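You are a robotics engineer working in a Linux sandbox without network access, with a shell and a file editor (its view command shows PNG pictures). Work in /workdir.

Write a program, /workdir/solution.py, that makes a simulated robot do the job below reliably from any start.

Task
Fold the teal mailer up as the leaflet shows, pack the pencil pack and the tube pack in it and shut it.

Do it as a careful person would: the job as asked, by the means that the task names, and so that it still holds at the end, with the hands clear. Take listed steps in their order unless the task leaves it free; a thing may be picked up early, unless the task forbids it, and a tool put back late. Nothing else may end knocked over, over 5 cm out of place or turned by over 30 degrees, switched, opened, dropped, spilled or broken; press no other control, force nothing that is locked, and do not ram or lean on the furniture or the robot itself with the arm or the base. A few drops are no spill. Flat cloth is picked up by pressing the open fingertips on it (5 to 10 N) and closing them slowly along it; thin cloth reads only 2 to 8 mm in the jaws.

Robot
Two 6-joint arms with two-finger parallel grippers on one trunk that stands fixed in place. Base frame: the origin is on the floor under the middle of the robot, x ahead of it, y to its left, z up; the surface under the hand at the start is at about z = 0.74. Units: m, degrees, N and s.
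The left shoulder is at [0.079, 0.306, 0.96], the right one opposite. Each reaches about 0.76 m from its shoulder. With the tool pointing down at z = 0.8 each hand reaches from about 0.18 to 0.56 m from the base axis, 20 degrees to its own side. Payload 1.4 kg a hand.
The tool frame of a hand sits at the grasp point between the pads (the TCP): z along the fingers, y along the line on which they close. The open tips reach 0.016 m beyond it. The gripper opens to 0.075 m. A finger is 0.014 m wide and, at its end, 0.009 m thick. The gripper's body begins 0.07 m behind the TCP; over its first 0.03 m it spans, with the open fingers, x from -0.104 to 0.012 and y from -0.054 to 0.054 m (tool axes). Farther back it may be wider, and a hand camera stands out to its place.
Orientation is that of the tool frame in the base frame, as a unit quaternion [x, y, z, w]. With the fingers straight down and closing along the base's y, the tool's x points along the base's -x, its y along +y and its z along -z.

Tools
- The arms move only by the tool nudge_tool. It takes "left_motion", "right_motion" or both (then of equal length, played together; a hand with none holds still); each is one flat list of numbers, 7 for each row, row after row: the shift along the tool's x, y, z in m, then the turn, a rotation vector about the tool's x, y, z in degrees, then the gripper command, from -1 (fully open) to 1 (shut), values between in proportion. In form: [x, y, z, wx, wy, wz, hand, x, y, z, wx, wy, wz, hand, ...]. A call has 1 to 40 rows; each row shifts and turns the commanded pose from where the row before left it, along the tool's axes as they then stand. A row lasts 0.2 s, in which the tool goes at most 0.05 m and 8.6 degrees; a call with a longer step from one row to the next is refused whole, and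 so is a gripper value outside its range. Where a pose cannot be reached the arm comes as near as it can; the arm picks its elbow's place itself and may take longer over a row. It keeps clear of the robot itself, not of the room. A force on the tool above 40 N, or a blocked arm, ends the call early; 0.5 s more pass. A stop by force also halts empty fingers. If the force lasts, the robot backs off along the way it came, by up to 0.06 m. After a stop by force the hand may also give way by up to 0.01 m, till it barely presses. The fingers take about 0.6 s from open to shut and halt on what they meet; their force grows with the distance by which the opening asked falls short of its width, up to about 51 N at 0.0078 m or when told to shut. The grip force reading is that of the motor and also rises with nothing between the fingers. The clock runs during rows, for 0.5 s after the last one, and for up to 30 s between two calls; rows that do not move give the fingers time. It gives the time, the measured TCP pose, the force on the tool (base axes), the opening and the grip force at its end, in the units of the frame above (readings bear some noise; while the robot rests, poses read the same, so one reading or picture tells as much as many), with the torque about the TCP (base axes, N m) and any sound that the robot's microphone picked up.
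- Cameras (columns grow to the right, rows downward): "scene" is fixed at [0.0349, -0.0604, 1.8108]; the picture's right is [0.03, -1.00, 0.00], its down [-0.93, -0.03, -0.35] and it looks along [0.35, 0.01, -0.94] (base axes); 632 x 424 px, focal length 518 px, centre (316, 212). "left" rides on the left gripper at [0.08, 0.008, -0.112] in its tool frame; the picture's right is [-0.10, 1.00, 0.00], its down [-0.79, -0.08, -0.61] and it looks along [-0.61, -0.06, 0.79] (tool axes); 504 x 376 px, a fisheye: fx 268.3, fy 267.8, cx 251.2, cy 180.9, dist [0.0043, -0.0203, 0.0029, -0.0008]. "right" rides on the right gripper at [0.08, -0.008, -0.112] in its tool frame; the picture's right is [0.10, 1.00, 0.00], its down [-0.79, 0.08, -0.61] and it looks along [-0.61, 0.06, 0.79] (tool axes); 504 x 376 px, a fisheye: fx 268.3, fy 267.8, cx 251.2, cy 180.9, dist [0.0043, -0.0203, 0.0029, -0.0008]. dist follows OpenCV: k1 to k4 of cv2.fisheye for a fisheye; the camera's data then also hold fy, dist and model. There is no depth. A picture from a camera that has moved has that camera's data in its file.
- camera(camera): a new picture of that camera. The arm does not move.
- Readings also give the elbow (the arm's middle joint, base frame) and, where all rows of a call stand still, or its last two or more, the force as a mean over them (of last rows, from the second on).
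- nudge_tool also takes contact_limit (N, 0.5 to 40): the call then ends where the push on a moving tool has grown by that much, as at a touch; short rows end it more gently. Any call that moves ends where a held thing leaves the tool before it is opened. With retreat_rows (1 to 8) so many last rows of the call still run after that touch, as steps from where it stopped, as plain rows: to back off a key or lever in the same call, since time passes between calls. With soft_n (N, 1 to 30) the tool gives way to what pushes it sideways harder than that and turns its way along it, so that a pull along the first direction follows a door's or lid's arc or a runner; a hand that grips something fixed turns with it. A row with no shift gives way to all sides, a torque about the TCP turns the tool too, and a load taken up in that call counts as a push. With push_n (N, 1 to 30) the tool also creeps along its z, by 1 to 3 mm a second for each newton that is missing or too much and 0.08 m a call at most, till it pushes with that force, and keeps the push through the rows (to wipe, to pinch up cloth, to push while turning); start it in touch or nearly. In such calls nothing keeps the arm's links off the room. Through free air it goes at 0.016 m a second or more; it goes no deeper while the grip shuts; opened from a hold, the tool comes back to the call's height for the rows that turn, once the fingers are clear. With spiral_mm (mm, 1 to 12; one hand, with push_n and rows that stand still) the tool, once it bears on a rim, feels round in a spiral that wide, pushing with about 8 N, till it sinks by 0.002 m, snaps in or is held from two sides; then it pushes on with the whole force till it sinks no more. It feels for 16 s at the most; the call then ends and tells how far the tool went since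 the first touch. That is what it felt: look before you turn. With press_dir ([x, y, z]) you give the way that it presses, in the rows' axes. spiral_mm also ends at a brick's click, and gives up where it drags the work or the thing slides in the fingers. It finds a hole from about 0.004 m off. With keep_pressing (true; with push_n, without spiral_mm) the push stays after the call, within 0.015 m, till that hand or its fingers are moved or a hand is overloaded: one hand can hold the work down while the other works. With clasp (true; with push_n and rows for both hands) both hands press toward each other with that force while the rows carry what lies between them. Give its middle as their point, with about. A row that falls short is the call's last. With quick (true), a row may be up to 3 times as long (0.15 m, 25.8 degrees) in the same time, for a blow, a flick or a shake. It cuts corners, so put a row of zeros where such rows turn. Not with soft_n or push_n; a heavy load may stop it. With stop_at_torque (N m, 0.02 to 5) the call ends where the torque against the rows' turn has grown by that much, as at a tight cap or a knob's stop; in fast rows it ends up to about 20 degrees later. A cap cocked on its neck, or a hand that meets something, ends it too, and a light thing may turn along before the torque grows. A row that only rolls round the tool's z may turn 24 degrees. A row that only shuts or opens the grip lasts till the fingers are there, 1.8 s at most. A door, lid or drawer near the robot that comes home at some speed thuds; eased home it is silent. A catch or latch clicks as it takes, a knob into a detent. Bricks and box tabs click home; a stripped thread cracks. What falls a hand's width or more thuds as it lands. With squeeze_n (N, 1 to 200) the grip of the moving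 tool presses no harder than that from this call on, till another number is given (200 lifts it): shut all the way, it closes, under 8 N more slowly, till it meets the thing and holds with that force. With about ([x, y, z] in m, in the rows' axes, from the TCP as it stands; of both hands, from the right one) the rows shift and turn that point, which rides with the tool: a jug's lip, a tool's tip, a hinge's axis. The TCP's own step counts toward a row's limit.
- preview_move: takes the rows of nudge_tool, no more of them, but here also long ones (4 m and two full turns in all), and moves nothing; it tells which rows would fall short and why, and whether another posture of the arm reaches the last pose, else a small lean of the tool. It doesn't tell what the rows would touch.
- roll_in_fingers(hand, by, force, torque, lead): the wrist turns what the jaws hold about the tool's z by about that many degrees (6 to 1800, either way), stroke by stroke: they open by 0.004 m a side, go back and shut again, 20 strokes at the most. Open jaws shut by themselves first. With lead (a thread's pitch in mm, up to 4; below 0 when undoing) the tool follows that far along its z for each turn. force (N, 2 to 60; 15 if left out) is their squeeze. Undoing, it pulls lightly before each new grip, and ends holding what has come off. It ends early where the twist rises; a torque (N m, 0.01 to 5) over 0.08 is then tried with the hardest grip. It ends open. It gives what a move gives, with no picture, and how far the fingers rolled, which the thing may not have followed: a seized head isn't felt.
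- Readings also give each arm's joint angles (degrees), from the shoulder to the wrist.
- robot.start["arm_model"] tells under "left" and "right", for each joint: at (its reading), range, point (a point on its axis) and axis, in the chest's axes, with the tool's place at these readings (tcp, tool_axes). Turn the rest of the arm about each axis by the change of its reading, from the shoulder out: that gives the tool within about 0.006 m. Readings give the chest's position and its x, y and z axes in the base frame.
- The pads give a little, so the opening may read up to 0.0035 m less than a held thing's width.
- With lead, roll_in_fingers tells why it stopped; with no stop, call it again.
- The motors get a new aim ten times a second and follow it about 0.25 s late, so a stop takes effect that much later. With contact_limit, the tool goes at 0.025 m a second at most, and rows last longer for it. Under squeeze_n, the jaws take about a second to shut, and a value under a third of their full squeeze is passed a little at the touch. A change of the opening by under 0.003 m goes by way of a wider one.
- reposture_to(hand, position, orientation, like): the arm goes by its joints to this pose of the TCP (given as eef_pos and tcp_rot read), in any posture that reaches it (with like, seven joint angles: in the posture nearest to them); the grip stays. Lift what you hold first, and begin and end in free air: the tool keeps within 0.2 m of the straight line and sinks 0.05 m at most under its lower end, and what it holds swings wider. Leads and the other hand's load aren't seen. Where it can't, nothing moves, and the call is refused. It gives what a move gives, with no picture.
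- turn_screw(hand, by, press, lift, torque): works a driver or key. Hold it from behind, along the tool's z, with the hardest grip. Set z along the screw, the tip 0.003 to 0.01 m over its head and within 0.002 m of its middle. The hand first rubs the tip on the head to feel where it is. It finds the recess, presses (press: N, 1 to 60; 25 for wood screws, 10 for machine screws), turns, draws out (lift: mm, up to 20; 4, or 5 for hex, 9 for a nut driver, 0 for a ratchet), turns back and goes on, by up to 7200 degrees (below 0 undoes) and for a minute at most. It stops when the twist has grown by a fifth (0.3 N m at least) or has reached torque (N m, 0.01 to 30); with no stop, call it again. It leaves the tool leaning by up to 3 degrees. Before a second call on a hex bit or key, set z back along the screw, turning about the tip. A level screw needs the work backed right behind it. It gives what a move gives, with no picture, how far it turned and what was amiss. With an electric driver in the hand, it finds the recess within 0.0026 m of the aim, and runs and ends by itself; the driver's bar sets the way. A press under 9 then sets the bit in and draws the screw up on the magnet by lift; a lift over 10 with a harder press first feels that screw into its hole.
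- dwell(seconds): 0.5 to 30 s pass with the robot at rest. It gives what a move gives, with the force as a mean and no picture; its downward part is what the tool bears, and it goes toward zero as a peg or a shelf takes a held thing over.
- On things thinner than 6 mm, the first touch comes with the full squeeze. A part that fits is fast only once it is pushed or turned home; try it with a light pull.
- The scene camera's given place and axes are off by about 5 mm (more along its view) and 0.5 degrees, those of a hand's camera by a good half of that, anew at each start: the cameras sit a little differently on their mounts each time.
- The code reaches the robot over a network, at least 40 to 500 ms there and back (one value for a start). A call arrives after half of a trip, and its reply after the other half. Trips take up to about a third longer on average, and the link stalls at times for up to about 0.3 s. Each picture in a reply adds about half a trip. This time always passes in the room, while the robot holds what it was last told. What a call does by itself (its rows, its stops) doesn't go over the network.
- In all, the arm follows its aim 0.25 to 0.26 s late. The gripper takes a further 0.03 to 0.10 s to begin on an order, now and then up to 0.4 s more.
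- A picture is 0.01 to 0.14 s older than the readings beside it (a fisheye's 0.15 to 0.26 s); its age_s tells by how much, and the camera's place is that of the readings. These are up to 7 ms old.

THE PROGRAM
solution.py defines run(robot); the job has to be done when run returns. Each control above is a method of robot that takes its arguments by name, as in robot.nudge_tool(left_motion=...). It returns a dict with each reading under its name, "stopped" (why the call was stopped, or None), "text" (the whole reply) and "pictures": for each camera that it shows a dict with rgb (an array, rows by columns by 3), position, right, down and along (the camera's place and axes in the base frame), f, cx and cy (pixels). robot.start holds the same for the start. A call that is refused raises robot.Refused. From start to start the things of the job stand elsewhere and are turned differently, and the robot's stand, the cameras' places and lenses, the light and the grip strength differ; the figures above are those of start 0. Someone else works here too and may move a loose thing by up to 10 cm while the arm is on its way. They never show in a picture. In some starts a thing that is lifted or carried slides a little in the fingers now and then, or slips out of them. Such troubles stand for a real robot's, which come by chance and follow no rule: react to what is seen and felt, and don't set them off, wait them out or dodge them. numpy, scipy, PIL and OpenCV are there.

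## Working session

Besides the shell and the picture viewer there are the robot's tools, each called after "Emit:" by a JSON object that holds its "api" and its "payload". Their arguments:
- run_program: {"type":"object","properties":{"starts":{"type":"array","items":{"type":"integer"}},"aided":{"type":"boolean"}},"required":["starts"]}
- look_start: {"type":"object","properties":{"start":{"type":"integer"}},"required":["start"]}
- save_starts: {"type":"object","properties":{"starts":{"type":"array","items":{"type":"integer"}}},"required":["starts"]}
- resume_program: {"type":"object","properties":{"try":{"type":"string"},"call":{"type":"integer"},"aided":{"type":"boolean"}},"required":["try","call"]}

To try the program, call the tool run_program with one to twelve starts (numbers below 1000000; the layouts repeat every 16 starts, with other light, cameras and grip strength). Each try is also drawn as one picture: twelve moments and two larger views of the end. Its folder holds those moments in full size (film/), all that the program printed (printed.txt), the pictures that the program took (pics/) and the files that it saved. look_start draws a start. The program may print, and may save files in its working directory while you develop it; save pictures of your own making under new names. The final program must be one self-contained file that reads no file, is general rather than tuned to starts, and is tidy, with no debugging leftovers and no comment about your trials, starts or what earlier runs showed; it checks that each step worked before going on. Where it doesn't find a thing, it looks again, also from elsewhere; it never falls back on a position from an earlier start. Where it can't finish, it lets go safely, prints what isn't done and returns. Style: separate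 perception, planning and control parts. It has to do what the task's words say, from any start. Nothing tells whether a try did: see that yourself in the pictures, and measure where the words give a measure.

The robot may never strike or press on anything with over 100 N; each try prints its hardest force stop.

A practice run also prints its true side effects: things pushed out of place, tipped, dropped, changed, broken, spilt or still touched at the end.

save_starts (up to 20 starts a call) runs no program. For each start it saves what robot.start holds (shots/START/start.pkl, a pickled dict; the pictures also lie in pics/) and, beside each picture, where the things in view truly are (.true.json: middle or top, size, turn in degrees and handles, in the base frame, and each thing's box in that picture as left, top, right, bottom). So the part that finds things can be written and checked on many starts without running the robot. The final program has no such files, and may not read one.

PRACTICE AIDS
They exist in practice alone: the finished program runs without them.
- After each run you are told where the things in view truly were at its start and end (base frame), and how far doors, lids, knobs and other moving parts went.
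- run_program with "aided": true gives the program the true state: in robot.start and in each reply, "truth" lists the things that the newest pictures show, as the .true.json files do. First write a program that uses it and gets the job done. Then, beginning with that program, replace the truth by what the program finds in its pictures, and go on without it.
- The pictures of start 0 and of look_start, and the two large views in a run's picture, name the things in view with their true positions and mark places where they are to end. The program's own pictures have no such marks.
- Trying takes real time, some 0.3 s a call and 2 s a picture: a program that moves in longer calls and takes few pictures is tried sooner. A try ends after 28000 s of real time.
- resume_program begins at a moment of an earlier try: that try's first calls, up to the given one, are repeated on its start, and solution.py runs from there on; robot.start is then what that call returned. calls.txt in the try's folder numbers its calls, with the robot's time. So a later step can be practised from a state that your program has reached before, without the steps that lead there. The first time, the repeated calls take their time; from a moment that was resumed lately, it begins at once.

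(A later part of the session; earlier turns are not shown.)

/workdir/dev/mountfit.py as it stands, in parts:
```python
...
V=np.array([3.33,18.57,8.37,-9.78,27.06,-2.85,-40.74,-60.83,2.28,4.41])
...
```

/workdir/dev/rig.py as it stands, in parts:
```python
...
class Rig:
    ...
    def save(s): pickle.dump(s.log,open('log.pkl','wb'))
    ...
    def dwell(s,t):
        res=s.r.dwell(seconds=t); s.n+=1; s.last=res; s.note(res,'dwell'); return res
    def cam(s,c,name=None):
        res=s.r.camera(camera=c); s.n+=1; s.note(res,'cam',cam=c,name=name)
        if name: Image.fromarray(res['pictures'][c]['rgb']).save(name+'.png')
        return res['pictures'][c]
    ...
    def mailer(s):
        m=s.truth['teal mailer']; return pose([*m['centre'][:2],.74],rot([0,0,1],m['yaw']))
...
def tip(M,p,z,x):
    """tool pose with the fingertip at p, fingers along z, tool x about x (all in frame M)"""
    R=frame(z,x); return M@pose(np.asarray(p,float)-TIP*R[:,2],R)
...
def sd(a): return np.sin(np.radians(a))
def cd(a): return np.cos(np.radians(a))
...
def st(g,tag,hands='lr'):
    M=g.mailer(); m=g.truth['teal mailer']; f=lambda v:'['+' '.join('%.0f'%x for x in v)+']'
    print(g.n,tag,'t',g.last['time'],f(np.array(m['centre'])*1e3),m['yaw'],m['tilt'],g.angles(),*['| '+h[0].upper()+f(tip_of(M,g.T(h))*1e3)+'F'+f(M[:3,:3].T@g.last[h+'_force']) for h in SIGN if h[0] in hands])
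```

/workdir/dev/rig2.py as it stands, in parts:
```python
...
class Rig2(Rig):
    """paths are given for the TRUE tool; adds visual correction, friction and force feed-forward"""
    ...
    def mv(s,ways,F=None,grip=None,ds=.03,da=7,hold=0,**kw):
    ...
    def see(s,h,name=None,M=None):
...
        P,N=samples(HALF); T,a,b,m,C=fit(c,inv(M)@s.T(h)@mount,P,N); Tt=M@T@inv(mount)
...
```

```bash
cd /workdir/dev; cat kin.py cam.py rig.py rig2.py
```

```text
import numpy as np
from scipy.spatial.transform import Rotation as Ro
np.set_printoptions(precision=4,suppress=True,linewidth=200)
SIGN={'left':1.0,'right':-1.0}
LO=np.radians([-148,-88,2,-88,2,-118.]); HI=np.radians([173,118,175,88,178,118.])
def rot(axis,deg):
    a=np.asarray(axis,float); return Ro.from_rotvec(np.radians(deg)*a/np.linalg.norm(a)).as_matrix()
def rv(v): return Ro.from_rotvec(v).as_matrix()
def logr(R): return Ro.from_matrix(R).as_rotvec()
def pose(p,R):
    T=np.eye(4); T[:3,:3]=R; T[:3,3]=p; return T
def inv(T): return pose(-T[:3,:3].T@T[:3,3],T[:3,:3].T)
def unit(v): v=np.asarray(v,float); return v/np.linalg.norm(v)
def frame(z,x):
    z=unit(z); x=np.asarray(x,float); x=unit(x-z*(x@z)); return np.c_[x,np.cross(z,x),z]
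def chain(side):
    s=SIGN[side]; y=0.3*s
    P=np.array([[.06,y,.92],[.08,y,.96],[.08,y,1.224],[.02,y,1.469],[.02,y,1.543],[.02,y,1.543]])
    A=np.array([[0,0,-s],[0,1,0],[0,1,0],[0,1,0],[-s,0,0],[0,1,0]],float)
    T0=pose([.064,y-s*.1663,1.543],np.array([[1,0,0],[0,0,-s],[0,s,0]],float))
    return P,A,T0
CH={s:chain(s) for s in SIGN}
def fk_all(side,q):
    P,A,T0=CH[side]; T=np.eye(4); pts=[];ax=[];Ts=[]
    for p,a,t in zip(P,A,q):
        pts.append(T[:3,:3]@p+T[:3,3]); ax.append(T[:3,:3]@a)
        r=rv(a*t); T=T@pose(p-r@p,r); Ts.append(T)
    return T@T0,np.array(pts),np.array(ax),Ts
def fk(side,q): return fk_all(side,q)[0]
def jac(side,q):
    T,p,a,_=fk_all(side,q); return np.r_[np.cross(a,T[:3,3]-p).T,a.T]
def ik(side,T):
    s=SIGN[side]; R=T[:3,:3]; W=T[:3,3]-.1663*R[:,2]-.044*R[:,0]-[.06,.3*s,.96]
    az=np.arctan2(W[1],W[0]); B=rv([0,0,az]); z=B.T@R[:,2]
    q5=np.arccos(np.clip(-s*z[1],-1,1)); phi=np.arctan2(z[0],z[2])%(2*np.pi)
    r=np.hypot(W[0],W[1])-.02-.074*np.sin(phi); h=W[2]-.074*np.cos(phi)
    l1,l2,off=.264,np.hypot(.06,.245),np.arctan2(.06,.245)
    c=(r*r+h*h-l1*l1-l2*l2)/(2*l1*l2)
    if abs(c)>1: return np.full(6,np.nan)
    e=np.arccos(c); q2=np.arctan2(r,h)-np.arctan2(l2*np.sin(e),l1+l2*np.cos(e)); q3=e+off
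    q=np.array([-s*az,q2,q3,phi-q2-q3,q5,0.])
    T0,_,a,_=fk_all(side,q); x0=T0[:3,0]
    q[5]=np.arctan2(np.cross(x0,R[:,0])@a[5],x0@R[:,0]); return q
def margin(q): return -99 if np.isnan(q).any() else float(np.degrees(np.minimum(q-LO,HI-q).min()))
def read_q(r,side): return np.radians(np.array(r[side+'_joint angles'])[[0,1,3,4,5,6]])
def read_T(r,side): return pose(r[side+'_eef_pos'],Ro.from_quat(r[side+'_tcp_rot']).as_matrix())
def diff(A,B): return np.r_[(B[:3,3]-A[:3,3])*1e3,np.degrees(logr(B[:3,:3]@A[:3,:3].T))]
if __name__=='__main__':
    import pickle
    for i in range(0,16,3):
        d=pickle.load(open(f'/workdir/shots/{i}/start.pkl','rb'))
        for s in SIGN:
            q=read_q(d,s); print(diff(fk(s,q),read_T(d,s)),np.degrees(ik(s,read_T(d,s))-q))
import numpy as np, cv2
from kin import *
class Cam:
    def __init__(s,p):
        s.rgb=p['rgb']; R=np.c_[p['right'],p['down'],p['along']]; u,_,v=np.linalg.svd(R)
        s.T=pose(p['position'],u@v); s.f=np.array([p['f'],p.get('fy',p['f'])]); s.c=np.array([p['cx'],p['cy']]); s.k=np.array(p['dist']) if p.get('model')=='fisheye' else None
    def proj_c(s,X):
        if s.k is None: return X[...,:2]/np.maximum(X[...,2:],1e-6)*s.f+s.c
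        r=np.linalg.norm(X[...,:2],axis=-1,keepdims=True)+1e-12; t=np.arctan2(r,X[...,2:]); t2=t*t; k=s.k
        return X[...,:2]/r*t*(1+t2*(k[0]+t2*(k[1]+t2*(k[2]+t2*k[3]))))*s.f+s.c
    def proj(s,X,T=None):
        T=s.T if T is None else T
        return s.proj_c((np.asarray(X,float)-T[:3,3])@T[:3,:3])
    def ray_c(s,uv):
        m=(np.asarray(uv,float)-s.c)/s.f
        if s.k is None: return np.concatenate([m,np.ones(m.shape[:-1]+(1,))],-1)
        d=np.linalg.norm(m,axis=-1,keepdims=True)+1e-12; t=d.copy(); k=s.k
        for _ in range(8): t2=t*t; t=d/(1+t2*(k[0]+t2*(k[1]+t2*(k[2]+t2*k[3]))))
        return np.concatenate([m/d*np.sin(t),np.cos(t)],-1)
    def hit(s,uv,z,T=None):
        T=s.T if T is None else T; d=s.ray_c(uv)@T[:3,:3].T
        return T[:3,3]+d*((z-T[2,3])/d[...,2:])
    def rectify(s,o,a,b,ra,rb,res,T=None):
        A,B=np.meshgrid(np.arange(ra[0],ra[1],res),np.arange(rb[1],rb[0],-res))
        uv=s.proj(np.asarray(o)+A[...,None]*a+B[...,None]*b,T).astype(np.float32)
        return cv2.remap(s.rgb,uv[...,0],uv[...,1],cv2.INTER_CUBIC)
def grid(im,ra,rb,res,step=.01):
    im=im.copy(); ov=im.copy()
    for x in np.arange(np.ceil(ra[0]/step),ra[1]/step):
        c=int(round((x*step-ra[0])/res)); cv2.line(ov,(c,0),(c,im.shape[0]),(255,255,0) if x else (255,0,0),1); cv2.putText(im,'%d'%round(x*step*1e3),(c-8,10),0,.33,(255,0,0))
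    for y in np.arange(np.ceil(rb[0]/step),rb[1]/step):
        c=int(round((rb[1]-y*step)/res)); cv2.line(ov,(0,c),(im.shape[1],c),(255,255,0) if y else (255,0,0),1); cv2.putText(im,'%d'%round(y*step*1e3),(0,c),0,.33,(255,0,0))
    return cv2.addWeighted(im,.75,ov,.25,0)
"""Development rig: tracks the commanded poses, logs every call."""
import pickle, numpy as np
from kin import *
from PIL import Image
DOWN=frame([0,0,-1],[-1,0,0])
def lerp(A,B,t): return pose(A[:3,3]*(1-t)+B[:3,3]*t, A[:3,:3]@rv(t*logr(A[:3,:3].T@B[:3,:3])))
def nsteps(A,B,ds,da):
    return max(1,int(np.ceil(max(np.linalg.norm(A[:3,3]-B[:3,3])/ds,np.degrees(np.linalg.norm(logr(A[:3,:3].T@B[:3,:3])))/da)-1e-9)))
def dense(A,way,ds=.03,da=7):
    out=[]
    for B in way:
        n=nsteps(A,B,ds,da); out+=[lerp(A,B,(i+1)/n) for i in range(n)]; A=B
    return out
class Rig:
    def __init__(s,robot):
        s.r=robot; s.last=robot.start; s.log=[]; s.n=0
        s.cmd={h:read_T(robot.start,h) for h in SIGN}; s.grip={h:(1. if robot.start[h+'_gripper_width']<.01 else -1.) for h in SIGN}
        s.truth={}; s.note(robot.start,'start')
    def note(s,r,kind,**kw):
        for t in r.get('truth',[]): s.truth[t['name'].replace('teal mailer ','')]=dict(t,stamp=s.n)
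        s.log.append(dict(kind=kind,n=s.n,cmd={h:s.cmd[h].copy() for h in SIGN},reply={k:v for k,v in r.items() if k!='text'},state={k:v for k,v in s.last.items() if k not in('text','pictures','truth')},**kw))
    def save(s): pickle.dump(s.log,open('log.pkl','wb'))
    def T(s,h): return read_T(s.last,h)
    def q(s,h): return read_q(s.last,h)
    def play(s,paths,grips=None,**kw):
        grips=grips or {}
        n=max(len(p) for p in paths.values()); res=None
        for h in grips: s.grip[h]=grips[h]
        for a in range(0,n,40):
            args={};seg={}
            for h,p in paths.items():
                p=(list(p)+[p[-1]]*(n-len(p)))[a:a+40]; prev=s.cmd[h]; rows=[]
                for B in p:
                    D=inv(prev)@B; rows+=[*D[:3,3],*np.degrees(logr(D[:3,:3])),s.grip[h]]; prev=B
                args[h+'_motion']=[round(float(v),6) for v in rows]; seg[h]=[s.cmd[h]]+p
            res=s.r.nudge_tool(**args,**kw); s.n+=1; s.last=res
            for h in paths:
                s.cmd[h]=seg[h][-1]
                if res['stopped']:
                    P=np.array([T[:3,3] for T in seg[h]]); m=s.T(h)[:3,3]; d=P[1:]-P[:-1]
                    t=np.clip(((m-P[:-1])*d).sum(1)/((d*d).sum(1)+1e-12),0,1); k=np.argmin(np.linalg.norm(P[:-1]+t[:,None]*d-m,axis=1))
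                    s.cmd[h]=lerp(seg[h][k],seg[h][k+1],t[k])
            for k in res:
                if 'out of reach' in k:
                    print('   SHORT',k[:5],res[k]); h=k.split()[0]; s.cmd[h]=s.T(h)
            s.note(res,'nudge',kw=kw,seg=seg)
            if res['stopped']: print('   stopped:',res['stopped'][:150]); break
        return res
    def go(s,h,*way,grip=None,ds=.03,da=7,hold=0,**kw):
        p=dense(s.cmd[h],way,ds,da); p+=[p[-1]]*hold
        bad=min(margin(ik(h,T)) for T in p)
        if bad<0: print('   WARNING margin',h,bad)
        return s.play({h:p},{} if grip is None else {h:grip},**kw)
    def go2(s,L,R,ds=.03,da=7,**kw):
        return s.play({'left':dense(s.cmd['left'],L,ds,da),'right':dense(s.cmd['right'],R,ds,da)},**kw)
    def repo(s,h,T):
        res=s.r.reposture_to(hand=h,position=[float(v) for v in T[:3,3]],orientation=[float(v) for v in Ro.from_matrix(T[:3,:3]).as_quat()])
        s.n+=1; s.last=res; s.cmd[h]=T.copy(); s.note(res,'repo'); return res
    def dwell(s,t):
        res=s.r.dwell(seconds=t); s.n+=1; s.last=res; s.note(res,'dwell'); return res
    def cam(s,c,name=None):
        res=s.r.camera(camera=c); s.n+=1; s.note(res,'cam',cam=c,name=name)
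        if name: Image.fromarray(res['pictures'][c]['rgb']).save(name+'.png')
        return res['pictures'][c]
    def angles(s,*names):
        return ' '.join(f"{k}={v['now']}{'' if v['stamp']==s.n else '*'}" for k,v in s.truth.items() if 'now' in v and (k in names or (not names and abs(v['now'])>.5)))
    def mailer(s):
        m=s.truth['teal mailer']; return pose([*m['centre'][:2],.74],rot([0,0,1],m['yaw']))
TIP=.016
def tip(M,p,z,x):
    """tool pose with the fingertip at p, fingers along z, tool x about x (all in frame M)"""
    R=frame(z,x); return M@pose(np.asarray(p,float)-TIP*R[:,2],R)
def tip_of(M,T): return (inv(M)@T@[0,0,TIP,1])[:3]
def sd(a): return np.sin(np.radians(a))
def cd(a): return np.cos(np.radians(a))
def shift(T,d): return pose(T[:3,3]+d,T[:3,:3])

def st(g,tag,hands='lr'):
    M=g.mailer(); m=g.truth['teal mailer']; f=lambda v:'['+' '.join('%.0f'%x for x in v)+']'
    print(g.n,tag,'t',g.last['time'],f(np.array(m['centre'])*1e3),m['yaw'],m['tilt'],g.angles(),*['| '+h[0].upper()+f(tip_of(M,g.T(h))*1e3)+'F'+f(M[:3,:3].T@g.last[h+'_force']) for h in SIGN if h[0] in hands])
from rig import *
from flatfit import *
import mountfit
KJ=np.array([80,80,80,25,15,10.]); DB=np.radians([.3,1.0,.6,.55,.5,.4])
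class Rig2(Rig):
    """paths are given for the TRUE tool; adds visual correction, friction and force feed-forward"""
    def __init__(s,robot):
        super().__init__(robot); s.want={h:s.cmd[h].copy() for h in SIGN}; s.corr={h:(np.zeros(3),np.eye(3)) for h in SIGN}
        s.b={h:np.zeros(6) for h in SIGN}; s.F={h:np.zeros(3) for h in SIGN}
        s.mount={h:mountfit.calibrate(Cam(robot.start['pictures'][h]),h) for h in SIGN}
    def toread(s,h,T): dp,dR=s.corr[h]; return pose(T[:3,3]-dp,dR.T@T[:3,:3])
    def T(s,h): T=read_T(s.last,h); dp,dR=s.corr[h]; return pose(T[:3,3]+dp,dR@T[:3,:3])
    def mv(s,ways,F=None,grip=None,ds=.03,da=7,hold=0,**kw):
        paths={}; F=F or {}
        for h,way in ways.items():
            way=way if isinstance(way,list) else [way]
            P=dense(s.want[h],way,ds,da); P+=[P[-1]]*hold; q0=ik(h,s.toread(h,s.want[h])); out=[]; F1=np.array(F.get(h,s.F[h]),float)
            for i,T in enumerate(P):
                Tr=s.toread(h,T); q=ik(h,Tr)
                if margin(q)<0: print('   LIMIT',h,np.degrees(q)); raise SystemExit
                s.b[h]=np.clip(s.b[h]+(q-q0)/np.radians(.1),-1,1); q0=q
                f=s.F[h]+(F1-s.F[h])*min(1,(i+1)/2); W=np.r_[f,np.cross(Tr[:3,2]*TIP,f)]
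                out.append(fk(h,q+DB*s.b[h]+jac(h,q).T@W/KJ))
            paths[h]=dense(s.cmd[h],out,.049,8.5); s.want[h]=P[-1]; s.F[h]=F1
        res=s.play(paths,grip,**kw)
        if res['stopped'] or any('out of reach' in k for k in res):
            for h in SIGN: s.want[h]=s.T(h); s.cmd[h]=read_T(res,h); s.F[h]=np.zeros(3)
        return res
    def exact(s):
        # mailer frame from all part centres is not needed: 1 mm / 1 deg truth
        return s.mailer()
    def see(s,h,name=None,M=None):
        p=s.cam(h,name); c=Cam(p); M=(s.mailer() if M is None else M)@pose([0,0,.003],np.eye(3)); Tr=read_T(s.last,h); mount=s.mount[h]
        P,N=samples(HALF); T,a,b,m,C=fit(c,inv(M)@s.T(h)@mount,P,N); Tt=M@T@inv(mount)
        s.corr[h]=(Tt[:3,3]-Tr[:3,3],Tt[:3,:3]@Tr[:3,:3].T); s.want[h]=s.T(h); return inv(M)@Tt,a,b
```

```bash
cd /workdir; cat dev/flatfit.py dev/mountfit.py dev/mont.py; ls start0/pics shots/6 shots/6/pics; cat shots/6/pics/000_scene.true.json | head -c 5000
```

```text
import numpy as np, cv2
from cam import *
from scipy.ndimage import map_coordinates
HALF=[(11,-109.5),(84,-109.5),None,(86,-107),(108,-107),(130,-92),(130,-55),None,(133,-53),(146,-53),None,(150,-49.5),(209.5,-47),(209.5,-10),None,(209.5,10),(209.5,47),(150,49.5),None,(146,53),(133,53),None,(130,55),(130,92),(108,107),(95,107),None,(95,121),(105,129),(115,140),(125,154),(125,186),(80,202),None,(71,212),(71,238),None,(49,260),(0,260)]
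def samples(half,step=4):
    P=[];D=[]
    for s in (1,-1):
        for a,b in zip(half[:-1],half[1:]):
            if a is None or b is None: continue
            a=np.array(a,float);b=np.array(b,float);L=np.linalg.norm(b-a);n=max(1,int(L/step));d=(b-a)/L
            for t in (np.arange(n)+.5)/n:
                p=a+(b-a)*t; P.append([s*p[0],p[1],0]); D.append([s*d[1],-d[0],0])
    return np.array(P)*1e-3,np.array(D)
def tealness(rgb):
    f=rgb.astype(np.float32); return cv2.GaussianBlur((f[...,1]+f[...,2])/2-f[...,0],(0,0),.6), f.mean(2)
def fit(c,T,P,N,ranges=(30,30,15,15,8,4,4,3)):
    te,br=tealness(c.rgb); H,W=te.shape; lev=np.percentile(te,97)
    for rg in ranges:
        uv=c.proj(P,T); tg=c.proj(P+np.cross([0,0,1],N)*1e-3,T)-uv; n=np.c_[tg[:,1],-tg[:,0]]; n/=np.linalg.norm(n,axis=1,keepdims=True)
        n*=np.sign(((c.proj(P+N*1e-3,T)-uv)*n).sum(1))[:,None]
        t=np.arange(-rg-5,rg+5.01,.5); S=uv[:,None]+t[None,:,None]*n[:,None]
        a=map_coordinates(te,[S[...,1],S[...,0]],order=1,cval=np.nan); b=map_coordinates(br,[S[...,1],S[...,0]],order=1,cval=np.nan)
        g=a[:,8:-12]-a[:,12:-8]; ok=(a[:,4:-16]>.55*lev)&(a[:,16:-4]<.35*lev)&(b[:,20:]>.75*b[:,:-20])
        g=np.where(ok&np.isfinite(g),g,0)*np.exp(-.5*(t[10:-10]/rg/1.5)**2); k=g.argmax(1); i=np.arange(len(k)); good=(g[i,k]>.15*lev)&(k>0)&(k<g.shape[1]-1)
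        k=np.clip(k,1,g.shape[1]-2); g0,g1,g2=g[i,k-1],g[i,k],g[i,k+1]
        off=t[10:-10][k]+.5*np.clip(.5*(g0-g2)/(g0-2*g1+g2-1e-9),-.5,.5)
        tgt=uv+off[:,None]*n; Pg,ng,tgt=P[good],n[good],tgt[good]
        for it in range(5):
            r=((c.proj(Pg,T)-tgt)*ng).sum(1); J=np.zeros((len(r),6))
            def upd(d): return pose(T[:3,3]+d[:3],rv(d[3:])@T[:3,:3])
            for j in range(6):
                d=np.zeros(6); d[j]=1e-5; J[:,j]=(((c.proj(Pg,upd(d))-tgt)*ng).sum(1)-r)/1e-5
            w=1/(1+(r/max(.7,rg/5))**2)
            A=J.T@(J*w[:,None])+np.diag([1e4]*3+[400]*3); T=upd(-np.linalg.solve(A,J.T@(w*r)))
    return T,(np.abs(r)<1).sum(),len(r),np.median(np.abs(r)),np.linalg.inv(A)
import sys,pickle; sys.path.insert(0,'/workdir/dev')
from cam import *
from scipy.ndimage import map_coordinates
from scipy.optimize import least_squares
from PIL import Image
def nominal(h):
    s=SIGN[h]; a=unit([-.6091,-s*.0598,.7908]); r=unit([-s*.0977,.9952,0]); r=unit(r-a*(a@r))
    return pose([.0803,s*.0078,-.1116],np.c_[r,np.cross(a,r),a])
def model(v):
    # outer edge tip->knee->base, tip end, inner edge
    o=np.array([[5,v[0],v[1]],[5,v[2],v[3]],[5,v[4],-55]]); i=np.array([[v[5],0,v[1]],[v[6],v[8],-20],[v[7],v[9],-40]]); e=np.array([[5,v[0]-1.5,v[1]],[5,v[0]-1.4,v[1]]]); e=np.array([[4,0,v[1]],[4,v[0],v[1]]])
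    P=[];D=[]
    for s in (1,-1):
        for L,ns,sg in ((o,(8,8),1),(i,(8,4),-1),(e,(2,),1)):
            for a,b,n in zip(L[:-1],L[1:],ns):
                for t in (np.arange(n)+1)/(n+1):
                    p=a+(b-a)*t; P.append([p[0],s*(p[1]+37.5),p[2]]); d=(b-a)*sg*s*(-1 if L is e else 1)*(-1 if L is e else 1); D.append([d[0],s*d[1],d[2]])
    D=np.array(D); return np.array(P)*1e-3,D/np.linalg.norm(D,axis=1,keepdims=True)
def upd(T,x): return pose(T[:3,3]+x[:3]*1e-3,rv(np.radians(x[3:]))@T[:3,:3])
def find(c,T,P,D,rg):
    g=np.log(cv2.GaussianBlur(c.rgb.astype(np.float32).mean(2),(0,0),.6)+20); g=cv2.GaussianBlur(c.rgb.astype(np.float32).mean(2),(0,0),.6)
    uv=c.proj(P,T); tg=c.proj(P+D*1e-3,T)-uv; n=np.c_[tg[:,1],-tg[:,0]]; n/=np.linalg.norm(n,axis=1,keepdims=True)
    t=np.arange(-rg-1,rg+1.01,.25); S=uv[:,None]+t[None,:,None]*n[:,None]; a=map_coordinates(g,[S[...,1],S[...,0]],order=1)
    d=a[:,8:]-a[:,:-8]; k=d.argmax(1); good=(d.max(1)>25)&(k>0)&(k<d.shape[1]-1)
    w=np.clip(d-.6*d.max(1,keepdims=True),0,None)*(abs(np.arange(d.shape[1])-k[:,None])<8); off=(w*t[4:-4]).sum(1)/(w.sum(1)+1e-9)
    return uv+off[:,None]*n,n,good
if __name__=='__main__':
    I=[(i,h,Cam(pickle.load(open(f'/workdir/shots/{i}/start.pkl','rb'))['pictures'][h])) for i in range(16) for h in SIGN]
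    v=np.array([2,13,6,-17,21,-3,-35,-65,0,0.]); X=np.zeros((len(I),6))
    for rg in (16,12,8,5,3,3):
        P,D=model(v); obs=[find(c,upd(nominal(h),x),P,D,rg) for (i,h,c),x in zip(I,X)]
        def res(p):
            P,_=model(p[:10]); Xs=p[10:].reshape(-1,6)
            return np.concatenate([np.r_[((c.proj(P,upd(nominal(h),x))-t)*n).sum(1)*g/.3,x/[3,3,3,.3,.3,.3]] for (i,h,c),x,(t,n,g) in zip(I,Xs,obs)]+[p[8:10]/2,Xs.mean(0)/.01])
        from scipy.sparse import lil_matrix
        m=len(P)+6; sp=lil_matrix((m*len(I)+8,10+6*len(I))); sp[:,:10]=1
        for k in range(len(I)): sp[k*m:(k+1)*m,10+6*k:16+6*k]=1
        sp[-6:,:]=1
        r=least_squares(res,np.r_[v,X.ravel()],loss='soft_l1',f_scale=2,max_nfev=8); v=r.x[:10]; X=r.x[10:].reshape(-1,6)
        print(rg,v.round(2),np.median(abs(r.fun)),X.mean(0).round(2),X.std(0).round(2))
    for (i,h,c),x,o in zip(I,X,obs):
        if i in (1,3,6): print(i,h,x.round(2),o[2].sum())
    ims=[]
    for k in (2,3,12,13):
        i,h,c=I[k]; im=cv2.resize(c.rgb[120:310,80:430],None,fx=2.5,fy=2.5,interpolation=cv2.INTER_CUBIC)
        for p in c.proj(model(v)[0],upd(nominal(h),X[k])): cv2.circle(im,tuple(int(round(a)) for a in (p-[80,120]+.5)*2.5-.5),1,(255,0,0),-1)
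        ims.append(im)
    Image.fromarray(np.vstack([np.hstack(ims[:2]),np.hstack(ims[2:])])).save('/workdir/tmp/m.png')
V=np.array([3.33,18.57,8.37,-9.78,27.06,-2.85,-40.74,-60.83,2.28,4.41])
def calibrate(c,h):
    P,D=model(V); x=np.zeros(6)
    for rg in (14,10,6,3,3):
        t,n,g=find(c,upd(nominal(h),x),P,D,rg)
        x=least_squares(lambda x:np.r_[((c.proj(P,upd(nominal(h),x))-t)*n).sum(1)*g/.3,x/[3,3,3,.25,.25,.25]],x,loss='soft_l1',f_scale=2).x
    return upd(nominal(h),x)
import sys
from PIL import Image, ImageDraw
def mont(files,out,cols=3,scale=1.0,crop=None):
    ims=[Image.open(f).convert('RGB') for f in files]
    if crop: ims=[i.crop(crop) for i in ims]
    ims=[i.resize((int(i.width*scale),int(i.height*scale)),Image.LANCZOS) for i in ims]
    w=max(i.width for i in ims); h=max(i.height for i in ims)
    W=Image.new('RGB',(w*min(cols,len(ims)),h*((len(ims)+cols-1)//cols)))
    for k,(i,f) in enumerate(zip(ims,files)):
        ImageDraw.Draw(i).text((3,3),f.split('/')[-1][:-4],fill=(255,255,0)); W.paste(i,((k%cols)*w,(k//cols)*h))
    W.save(out)
if __name__=='__main__':
    mont(sys.argv[4:],sys.argv[1],int(sys.argv[2]),float(sys.argv[3]))
shots/6:
pics
start.pkl

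shots/6/pics:
000_left.json
000_left.png
000_left.true.json
000_right.json
000_right.png
000_right.true.json
000_scene.json
000_scene.png
000_scene.true.json

start0/pics:
000_left.json
000_left.png
000_right.json
000_right.png
000_scene.json
000_scene.png
{"time_s": 0.0, "things": [{"name": "teal mailer", "centre": [0.419, -0.023, 0.742], "size": [0.176, 0.103, 0.003], "yaw": -88.0, "tilt": 0, "foot_top_z": [0.74, 0.743], "box": [288, 222, 364, 296]}, {"name": "pencil pack", "centre": [0.596, 0.212, 0.748], "size": [0.1, 0.04, 0.017], "yaw": -102.0, "tilt": 0, "foot_top_z": [0.74, 0.757], "box": [308, 138, 337, 175]}, {"name": "teal mailer inside", "top": [0.423, -0.023, 0.743], "size": [0.132, 0.076], "yaw": -88.0}, {"name": "tube pack", "centre": [0.58, -0.294, 0.748], "size": [0.072, 0.038, 0.017], "yaw": -120.0, "tilt": 0, "foot_top_z": [0.74, 0.757], "box": [434, 285, 457, 316]}, {"name": "teal mailer left inner wall", "centre": [0.414, 0.158, 0.742], "handles": [[0.413, 0.179, 0.742]], "moves": "turns", "axis": [1.0, 0.03, 0.0], "pivot": [0.415, 0.13, 0.742], "now": 0.0, "shut_open": [90.0, 0.0], "box": [261, 191, 302, 226]}, {"name": "teal mailer right inner wall", "centre": [0.424, -0.204, 0.742], "handles": [[0.424, -0.225, 0.742]], "moves": "turns", "axis": [-1.0, -0.03, 0.0], "pivot": [0.423, -0.176, 0.742], "now": 0.0, "shut_open": [90.0, 0.0], "box": [351, 291, 395, 332]}, {"name": "teal mailer left wall top", "centre": [0.415, 0.127, 0.742], "moves": "turns", "axis": [1.0, 0.03, 0.0], "pivot": [0.415, 0.123, 0.742], "now": 0.0, "shut_open": [90.0, 0.0], "box": [273, 205, 304, 228]}, {"name": "teal mailer right wall top", "centre": [0.423, -0.173, 0.742], "moves": "turns", "axis": [-1.0, -0.03, 0.0], "pivot": [0.423, -0.169, 0.742], "now": 0.0, "shut_open":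 [90.0, 0.0], "box": [349, 289, 380, 315]}]}
```

Emit:
{"api": "look_start", "payload": {"start": 6}}

```text
time: 0.0
left_eef_pos: [0.2705, 0.4504, 1.0053]
left_tcp_rot: [-0.003, 1.0, 0.01, -0.005]
left_force: [-0.5, -0.2, 0.1]
left_ft_torque: [-0.02, -0.01, 0.01]
left_gripper_width: 0.075
left_gripper_force: 0.1
left_joint angles: [-29.8, 5.3, 0.0, 93.4, 81.2, 91.3, -29.6]
left_elbow: [0.0966, 0.3214, 1.2237]
right_eef_pos: [0.3151, -0.5419, 0.9558]
right_tcp_rot: [0.002, 1.0, -0.008, 0.004]
right_force: [0.8, 0.1, -0.9]
right_ft_torque: [-0.02, -0.03, 0.01]
right_gripper_width: 0.0752
right_gripper_force: 0.1
right_joint angles: [-38.8, 24.2, 0.0, 80.6, 74.2, 90.4, -38.6]
right_elbow: [0.159, -0.3813, 1.2031]
chest position: [0.0001, 0.0001, 0.9599]
chest axes: [[1.0, 0.0, 0.0], [0.0, 1.0, 0.0], [0.0, 0.0, 1.0]]
pictures: runs/014_start6/pics/000_scene.png, runs/014_start6/pics/000_right.png, runs/014_start6/pics/000_left.png
```

View /workdir/runs/014_start6/pics/000_scene.png

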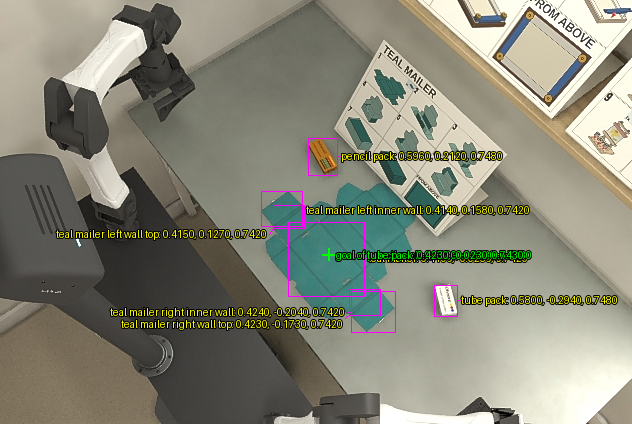

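```bash
cd /workdir; ls runs/013_start6 runs/013_start6/film runs/013_start6/pics tmp; cat runs/013_start6/printed.txt
```

```text
runs/013_start6:
calls.txt
film
film.png
log.pkl
pics
printed.txt
r60.png
solution.py

runs/013_start6/film:
00_0s.png
01_9s.png
02_15s.png
03_21s.png
04_27s.png
05_34s.png
06_34s.png
07_40s.png
08_47s.png
09_55s.png
10_63s.png
11_63s.png

runs/013_start6/pics:
000_left.json
000_left.png
000_right.json
000_right.png
000_scene.json
000_scene.png
002_right.json
002_right.png
005_left.json
005_left.png
015_right.json
015_right.png

tmp:
all0.png
all1.png
blank.png
calib.pkl
calib2.pkl
leaf.png
m.png
m2.png
ortho.npy
6 press t 12.1 [419 -23 741] -88.0 0  | L[-41 23 2]F[-2 2 22] | R[54 -129 13]F[-1 -1 -0]
7 touch t 13.4 [419 -23 741] -88.0 0  | L[-41 23 2]F[-2 0 20] | R[61 -125 0]F[-0 -1 4]
8 push t 14.6 [419 -23 741] -88.0 0  | L[-41 23 2]F[-2 0 20] | R[61 -114 1]F[-0 -5 0]
9 10 t 15.6 [419 -23 741] -88.0 0 front wall=8.4 | L[-41 23 2]F[-1 1 20] | R[61 -113 10]F[-1 -4 -2]
10 25 t 16.8 [419 -23 741] -88.0 0  | L[-41 23 3]F[-1 -0 20] | R[58 -89 29]F[-0 -0 -1]
11 40 t 18.0 [419 -23 741] -88.0 0  | L[-41 23 3]F[-2 2 20] | R[57 -83 37]F[-0 1 0]
12 60 t 19.4 [419 -23 741] -88.0 0  | L[-41 23 3]F[-1 2 20] | R[63 -79 41]F[1 -2 -0]
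14 off t 20.6 [419 -23 741] -88.0 0  | L[-41 23 3]F[-1 2 20] | R[60 -96 65]F[-1 1 -1]
15 down t 22.8 [419 -23 741] -88.0 0  | L[-41 23 3]F[-2 1 21] | R[62 -130 0]F[0 -1 8]
16 to 60 t 25.1 [419 -23 741] -88.0 0  | L[-41 23 3]F[-2 1 20] | R[60 -81 39]F[1 -2 0]
17 rel t 27.4 [419 -23 741] -88.0 0  | L[-41 23 3]F[-2 1 20] | R[61 -129 0]F[-1 0 -0]
18 later t 31.0 [419 -23 741] -88.0 0  | L[-41 23 3]F[-2 1 20] | R[61 -129 0]F[-0 1 -1]
19 to 90 t 33.8 [419 -24 741] -88.0 0  | L[-42 23 3]F[-2 -0 20] | R[59 -59 44]F[1 -2 -0]
20 rel t 36.8 [419 -24 741] -88.0 0  | L[-42 23 3]F[-2 -0 19] | R[59 -129 0]F[-0 2 0]
21 later t 40.4 [419 -24 741] -88.0 0  | L[-42 23 3]F[-1 1 20] | R[59 -129 1]F[-1 2 -0]
22 to 120 t 43.8 [419 -24 741] -88.0 0 front wall=0.6 | L[-42 23 3]F[-2 0 20] | R[58 -37 37]F[1 -2 1]
23 rel t 47.4 [419 -24 741] -88.0 0  | L[-42 23 3]F[-2 1 20] | R[58 -128 1]F[-1 1 0]
24 later t 51.0 [419 -24 741] -88.0 0  | L[-42 23 3]F[-2 1 20] | R[58 -128 1]F[0 1 -1]
25 to 150 t 55.0 [419 -24 741] -88.0 0  | L[-42 23 3]F[-2 -0 20] | R[58 -19 21]F[0 -1 0]
26 rel t 59.2 [419 -24 741] -88.0 0  | L[-41 23 2]F[-2 2 20] | R[59 -129 2]F[0 1 -0]
27 later t 62.8 [419 -24 741] -88.0 0  | L[-41 23 2]F[-1 0 21] | R[59 -129 2]F[-1 1 -0]
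```

View /workdir/tmp/leaf.png

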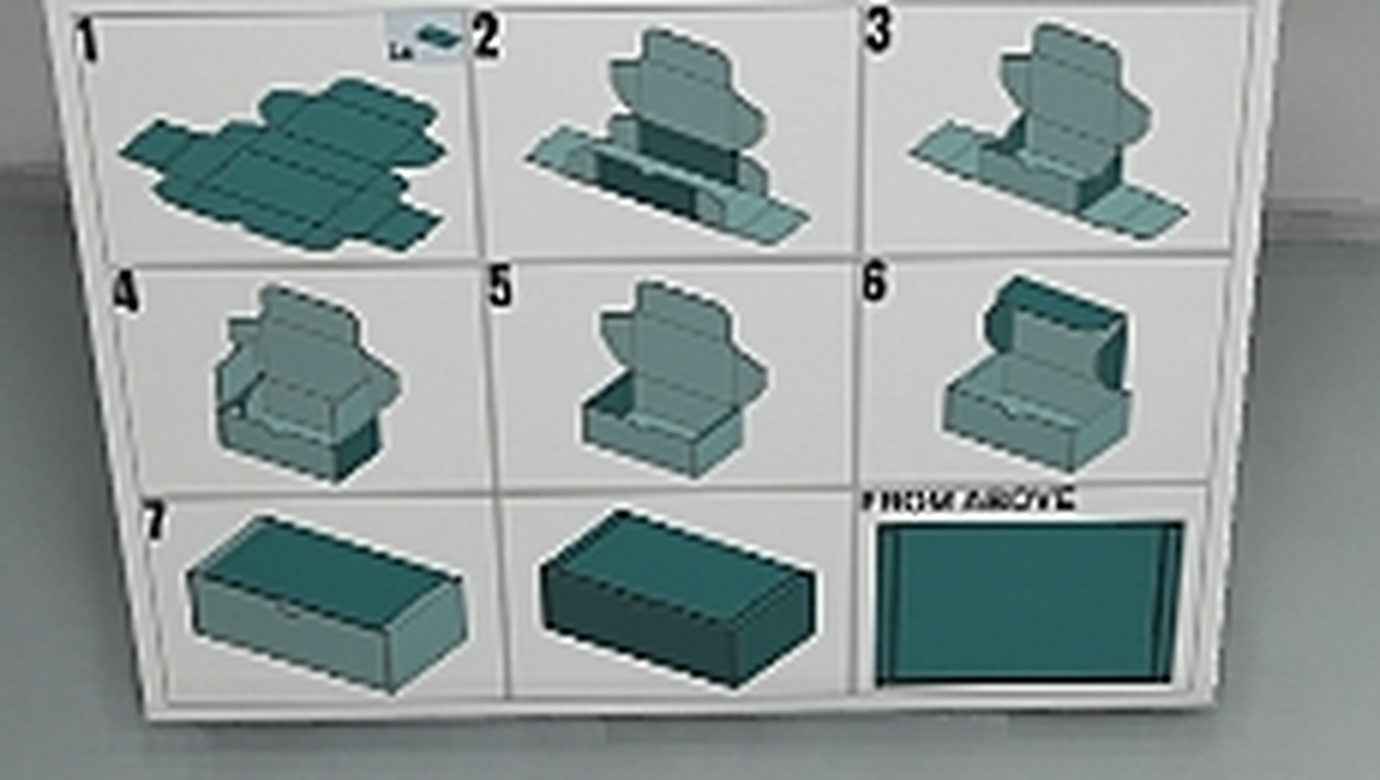

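View /workdir/tmp/blank.png

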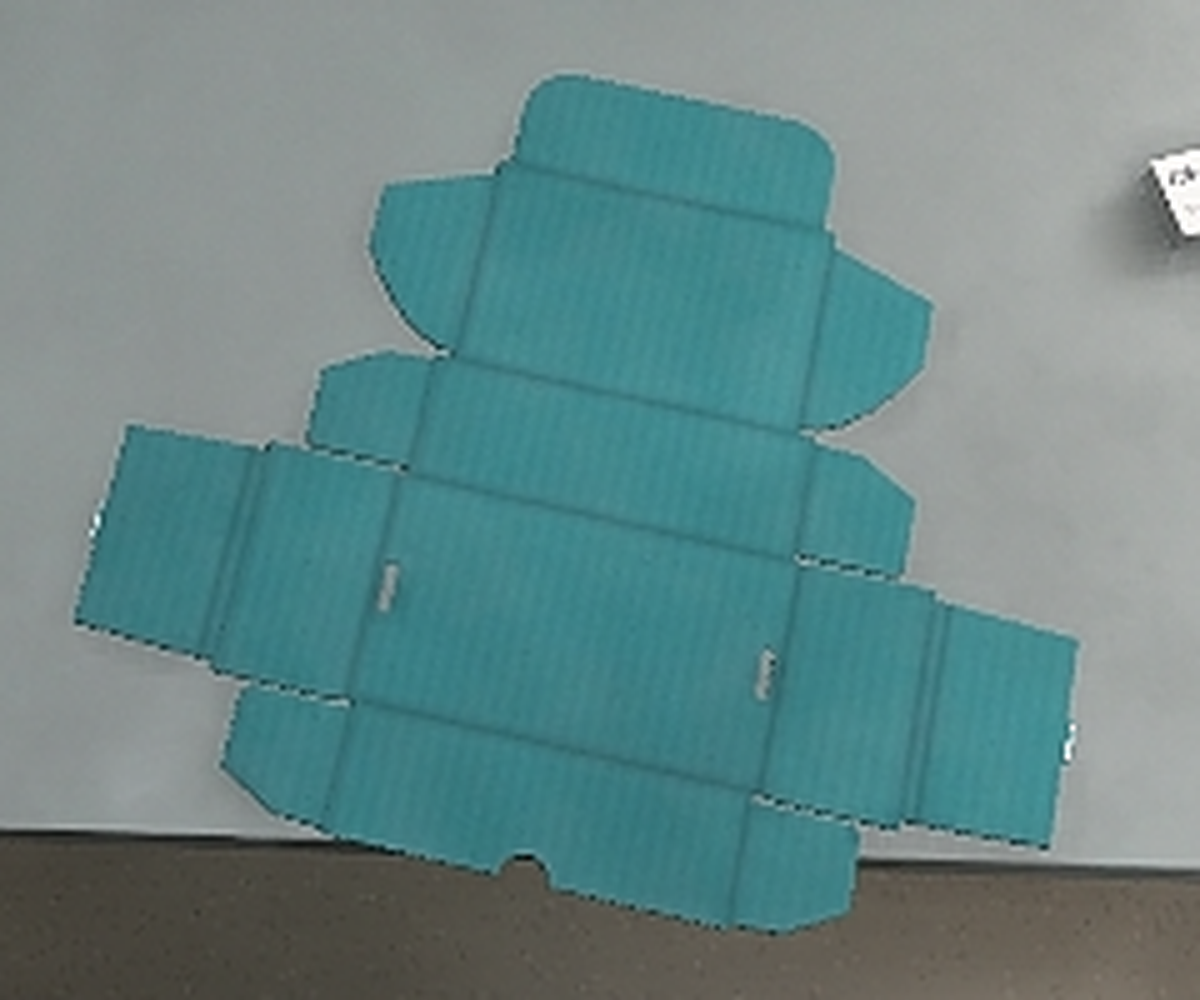

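View /workdir/runs/013_start6/film.png

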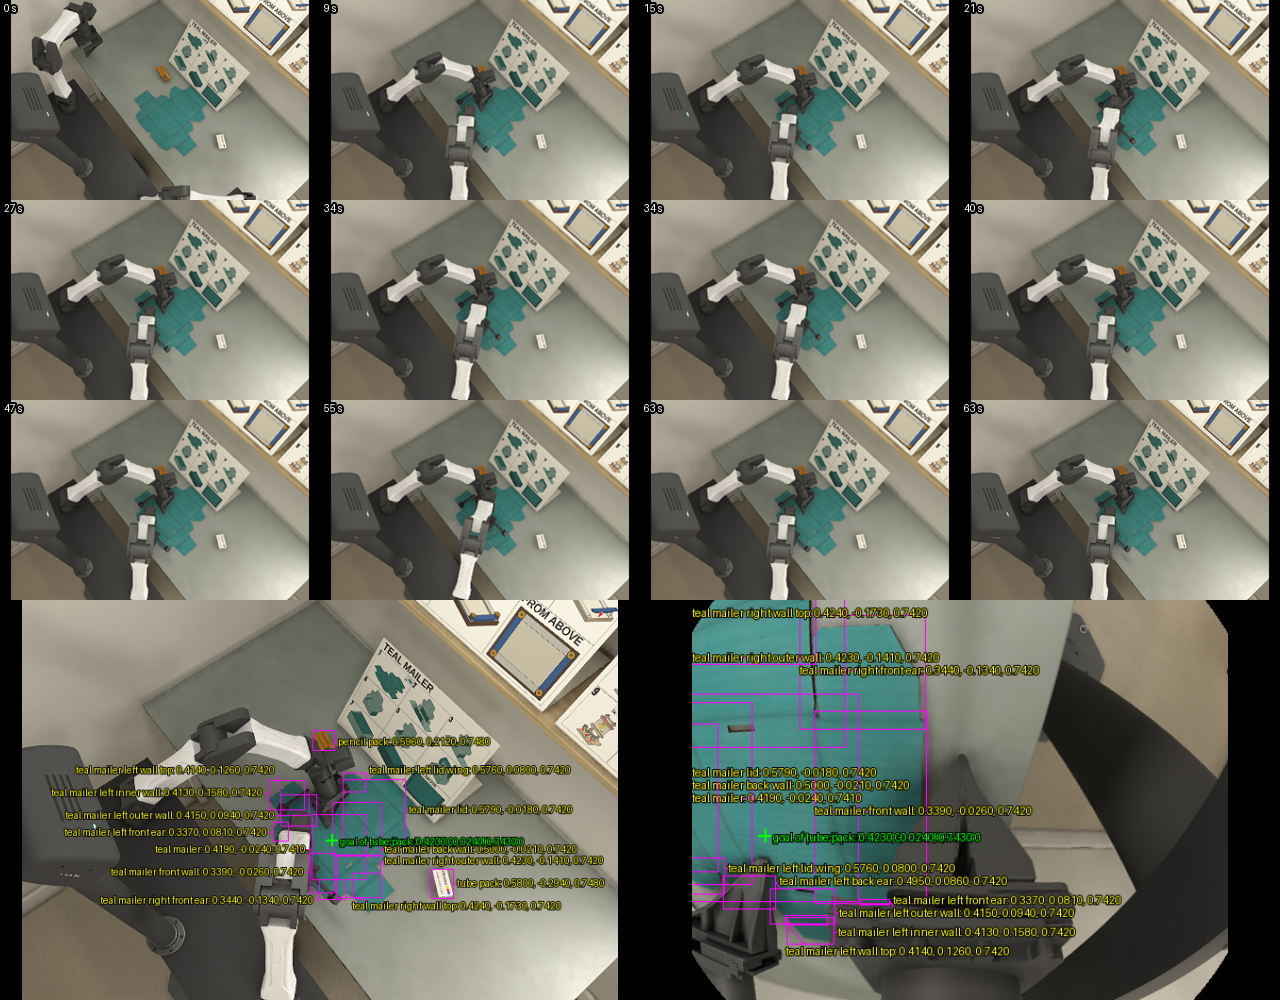

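```bash
cd /workdir; cat > solution.py <<'EOF'
import sys; sys.path.insert(0,'/workdir/dev')
from rig2 import *
def run(robot):
    g=Rig2(robot)
    try:
        M=g.mailer(); V=lambda *v: M[:3,:3]@v
        zl,xl=[.6,0,-1],[0,-1,0]
        zr,xr=[0,-.05,-1],[1,0,0]
        P=lambda v,w: tip(M,[.06,v-.0075,w],zr,xr)
        g.mv({'right':[P(-.115,.05),P(-.115,.015)]},grip={'right':1}); g.see('right'); 
        L=lambda w: tip(M,[-.04,.025,w],zl,xl)
        g.mv({'left':[L(.1),L(.02)]},grip={'left':1}); g.see('left')
        g.mv({'left':L(.007)},ds=.005); g.mv({'left':L(.007)},F={'left':V(0,0,-20)},hold=2); st(g,'press')
        g.mv({'right':P(-.114,0)},F={'right':V(0,0,-1)},ds=.005); st(g,'touch')
        g.mv({'right':P(-.1095,0)},F={'right':V(0,9,-2)},ds=.002); st(g,'push')
        def arc(a,r=.058): return P(-.0515-r*cd(a),r*sd(a))
        for a,f in ((8,9),(14,8),(20,6),(28,4),(36,2)):
            g.mv({'right':arc(a)},F={'right':V(0,f,-1)},ds=.006); st(g,'%d'%a)
        g.mv({'right':arc(55,.04)},F={'right':V(0,1,0)},ds=.006); st(g,'55')
        g.cam('right','r60')
        g.mv({'right':[arc(30,.045),arc(10,.045),arc(3,.07)]},F={'right':V(0,0,0)},ds=.01); st(g,'down')
        for top in (60,90,120,150):
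            g.mv({'right':[arc(3,.05)]+[arc(a,.045) for a in range(10,top+1,10)]},ds=.01,hold=2); st(g,'to %d'%top)
            g.mv({'right':[arc(a,.045) for a in range(top,0,-10)]+[arc(3,.07)]},ds=.01); st(g,'rel')
            g.dwell(3); st(g,'later')
        g.dwell(20); st(g,'later')
    finally: g.save()
EOF
```

```text
(no output)
```

Emit:
{"api": "run_program", "payload": {"starts": [6], "aided": true}}

```text
start 6: the program ran to its end; ended at 86 s after 29 calls; force stops 0; side effects: mailer is still touched; picture: runs/015_start6/film.png
truly, at the start (base frame, m): teal mailer middle [0.419, -0.023, 0.742], turned -88.0 degrees; pencil pack middle [0.596, 0.212, 0.748], turned -102.0 degrees; teal mailer inside top [0.423, -0.023, 0.743], turned -88.0 degrees; tube pack middle [0.58, -0.294, 0.748], turned -120.0 degrees; teal mailer left inner wall middle [0.414, 0.158, 0.742], turned to 0.0 degrees (shut 90.0, open 0.0); teal mailer right inner wall middle [0.424, -0.204, 0.742], turned to 0.0 degrees (shut 90.0, open 0.0); teal mailer left wall top middle [0.415, 0.127, 0.742], turned to 0.0 degrees (shut 90.0, open 0.0); teal mailer right wall top middle [0.423, -0.173, 0.742], turned to 0.0 degrees (shut 90.0, open 0.0)
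truly, at the end (base frame, m): teal mailer middle [0.421, -0.024, 0.741], turned -87.0 degrees; pencil pack middle [0.596, 0.212, 0.748], turned -102.0 degrees; teal mailer inside top [0.425, -0.024, 0.743], turned -87.0 degrees; tube pack middle [0.58, -0.294, 0.748], turned -120.0 degrees; teal mailer back wall middle [0.501, -0.021, 0.741], turned to 0.0 degrees (shut 90.0, open 0.0); teal mailer right front ear middle [0.347, -0.135, 0.742], turned to 0.0 degrees (shut 90.0, open 0.0); teal mailer left outer wall middle [0.415, 0.093, 0.742], turned to 0.1 degrees (shut 90.0, open 0.0); teal mailer front wall middle [0.341, -0.028, 0.742], turned to 0.0 degrees (shut 90.0, open 0.0); teal mailer left back ear middle [0.495, 0.086, 0.742], turned to 0.1 degrees (shut 90.0, open 0.0); teal mailer left wall top middle [0.414, 0.125, 0.742], turned to -0.0 degrees (shut 90.0, open 0.0); teal mailer left front ear middle [0.337, 0.079, 0.742], turned to 0.0 degrees (shut 90.0, open 0.0); teal mailer left inner wall middle [0.412, 0.157, 0.742], turned to -0.0 degrees (shut 90.0, open 0.0); teal mailer lid middle [0.58, -0.017, 0.742], turned to 0.0 degrees (shut 90.0, open 0.0); teal mailer right outer wall middle [0.426, -0.142, 0.742], turned to 0.1 degrees (shut 90.0, open 0.0); teal mailer left lid wing middle [0.576, 0.081, 0.742], turned to 0.0 degrees (shut 90.0, open 0.0); teal mailer right wall top middle [0.428, -0.174, 0.742], turned to -0.0 degrees (shut 90.0, open 0.0)
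truly, parts that move: teal mailer left inner wall turns from 90 (shut) to 0 (open) degrees: 0 at the start, 0 to 0 on the way, -0 at the end; teal mailer right inner wall turns from 90 (shut) to 0 (open) degrees: 0 at the start, 0 to 0 on the way, -0 at the end; teal mailer left wall top turns from 90 (shut) to 0 (open) degrees: 0 at the start, 0 to 0 on the way, -0 at the end; teal mailer right wall top turns from 90 (shut) to 0 (open) degrees: 0 at the start, 0 to 0 on the way, -0 at the end; teal mailer right front ear turns from 90 (shut) to 0 (open) degrees: -0 at the start, -0 to -0 on the way, 0 at the end; teal mailer front wall turns from 90 (shut) to 0 (open) degrees: 0 at the start, 0 to 11.3 on the way, 0 at the end; teal mailer right outer wall turns from 90 (shut) to 0 (open) degrees: -0 at the start, -0 to 0.2 on the way, 0.1 at the end; teal mailer left front ear turns from 90 (shut) to 0 (open) degrees: -0 at the start, -0 to -0 on the way, 0 at the end
6 press t 12.4 [419 -23 741] -88.0 0  | L[-41 24 2]F[-2 0 19] | R[55 -129 14]F[-0 1 0]
7 touch t 13.8 [419 -23 741] -88.0 0  | L[-41 24 2]F[-2 1 20] | R[60 -126 1]F[0 -3 3]
8 push t 15.0 [420 -24 741] -88.0 0  | L[-42 23 2]F[-2 1 20] | R[60 -114 2]F[1 -5 1]
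9 8 t 15.9 [420 -24 741] -88.0 0 front wall=7.3 | L[-42 23 2]F[-2 1 20] | R[60 -112 9]F[-0 -5 -2]
10 14 t 16.9 [421 -24 741] -87.0 0 front wall=11.3 | L[-41 23 2]F[-1 0 20] | R[59 -113 14]F[1 -4 -2]
11 20 t 17.9 [421 -24 741] -87.0 0  | L[-41 23 2]F[-3 1 20] | R[53 -97 26]F[0 -0 0]
12 28 t 18.9 [421 -24 741] -87.0 0  | L[-41 23 2]F[-1 1 20] | R[54 -95 31]F[-1 -0 -1]
13 36 t 19.9 [421 -24 741] -87.0 0  | L[-41 23 2]F[-1 0 20] | R[57 -99 35]F[0 -1 -0]
14 55 t 21.5 [421 -24 741] -87.0 0  | L[-41 23 2]F[-3 1 20] | R[59 -80 34]F[0 -2 1]
16 down t 23.8 [421 -24 741] -87.0 0  | L[-41 23 2]F[-1 1 19] | R[58 -133 4]F[-1 3 -1]
17 to 60 t 26.4 [421 -24 741] -87.0 0 front wall=0.6 | L[-41 23 2]F[-1 1 20] | R[57 -84 38]F[1 -1 1]
18 rel t 28.8 [421 -24 741] -87.0 0  | L[-41 23 2]F[-3 1 20] | R[58 -133 4]F[-0 1 -1]
19 later t 32.4 [421 -24 741] -87.0 0  | L[-41 23 2]F[-1 1 20] | R[58 -133 4]F[-0 1 -0]
20 to 90 t 35.6 [421 -24 741] -87.0 0 front wall=0.6 | L[-41 23 2]F[-1 1 20] | R[58 -63 43]F[-0 -2 -0]
21 rel t 38.6 [421 -24 741] -87.0 0  | L[-41 23 2]F[-1 1 20] | R[57 -134 4]F[-1 3 -1]
22 later t 42.1 [421 -24 741] -87.0 0  | L[-41 23 2]F[-2 1 21] | R[58 -134 4]F[-0 1 0]
23 to 120 t 45.9 [421 -24 741] -87.0 0 front wall=0.7 | L[-41 23 2]F[-1 1 20] | R[57 -40 37]F[1 -2 1]
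24 rel t 49.5 [421 -24 741] -87.0 0  | L[-41 23 2]F[-2 1 19] | R[57 -132 4]F[0 2 0]
25 later t 53.1 [421 -24 741] -87.0 0  | L[-41 23 2]F[-2 0 19] | R[57 -132 4]F[-0 1 -1]
26 to 150 t 57.5 [421 -24 741] -87.0 0 front wall=0.6 | L[-41 23 2]F[-1 1 19] | R[58 -23 22]F[3 -2 0]
27 rel t 61.8 [421 -24 741] -87.0 0  | L[-41 23 2]F[-3 -0 20] | R[58 -133 4]F[-1 1 -1]
28 later t 65.3 [421 -24 741] -87.0 0  | L[-41 23 2]F[-2 0 20] | R[58 -133 4]F[-1 1 -0]
29 later t 85.9 [421 -24 741] -87.0 0  | L[-40 23 2]F[-3 -0 20] | R[58 -134 4]F[-1 1 -1]
```

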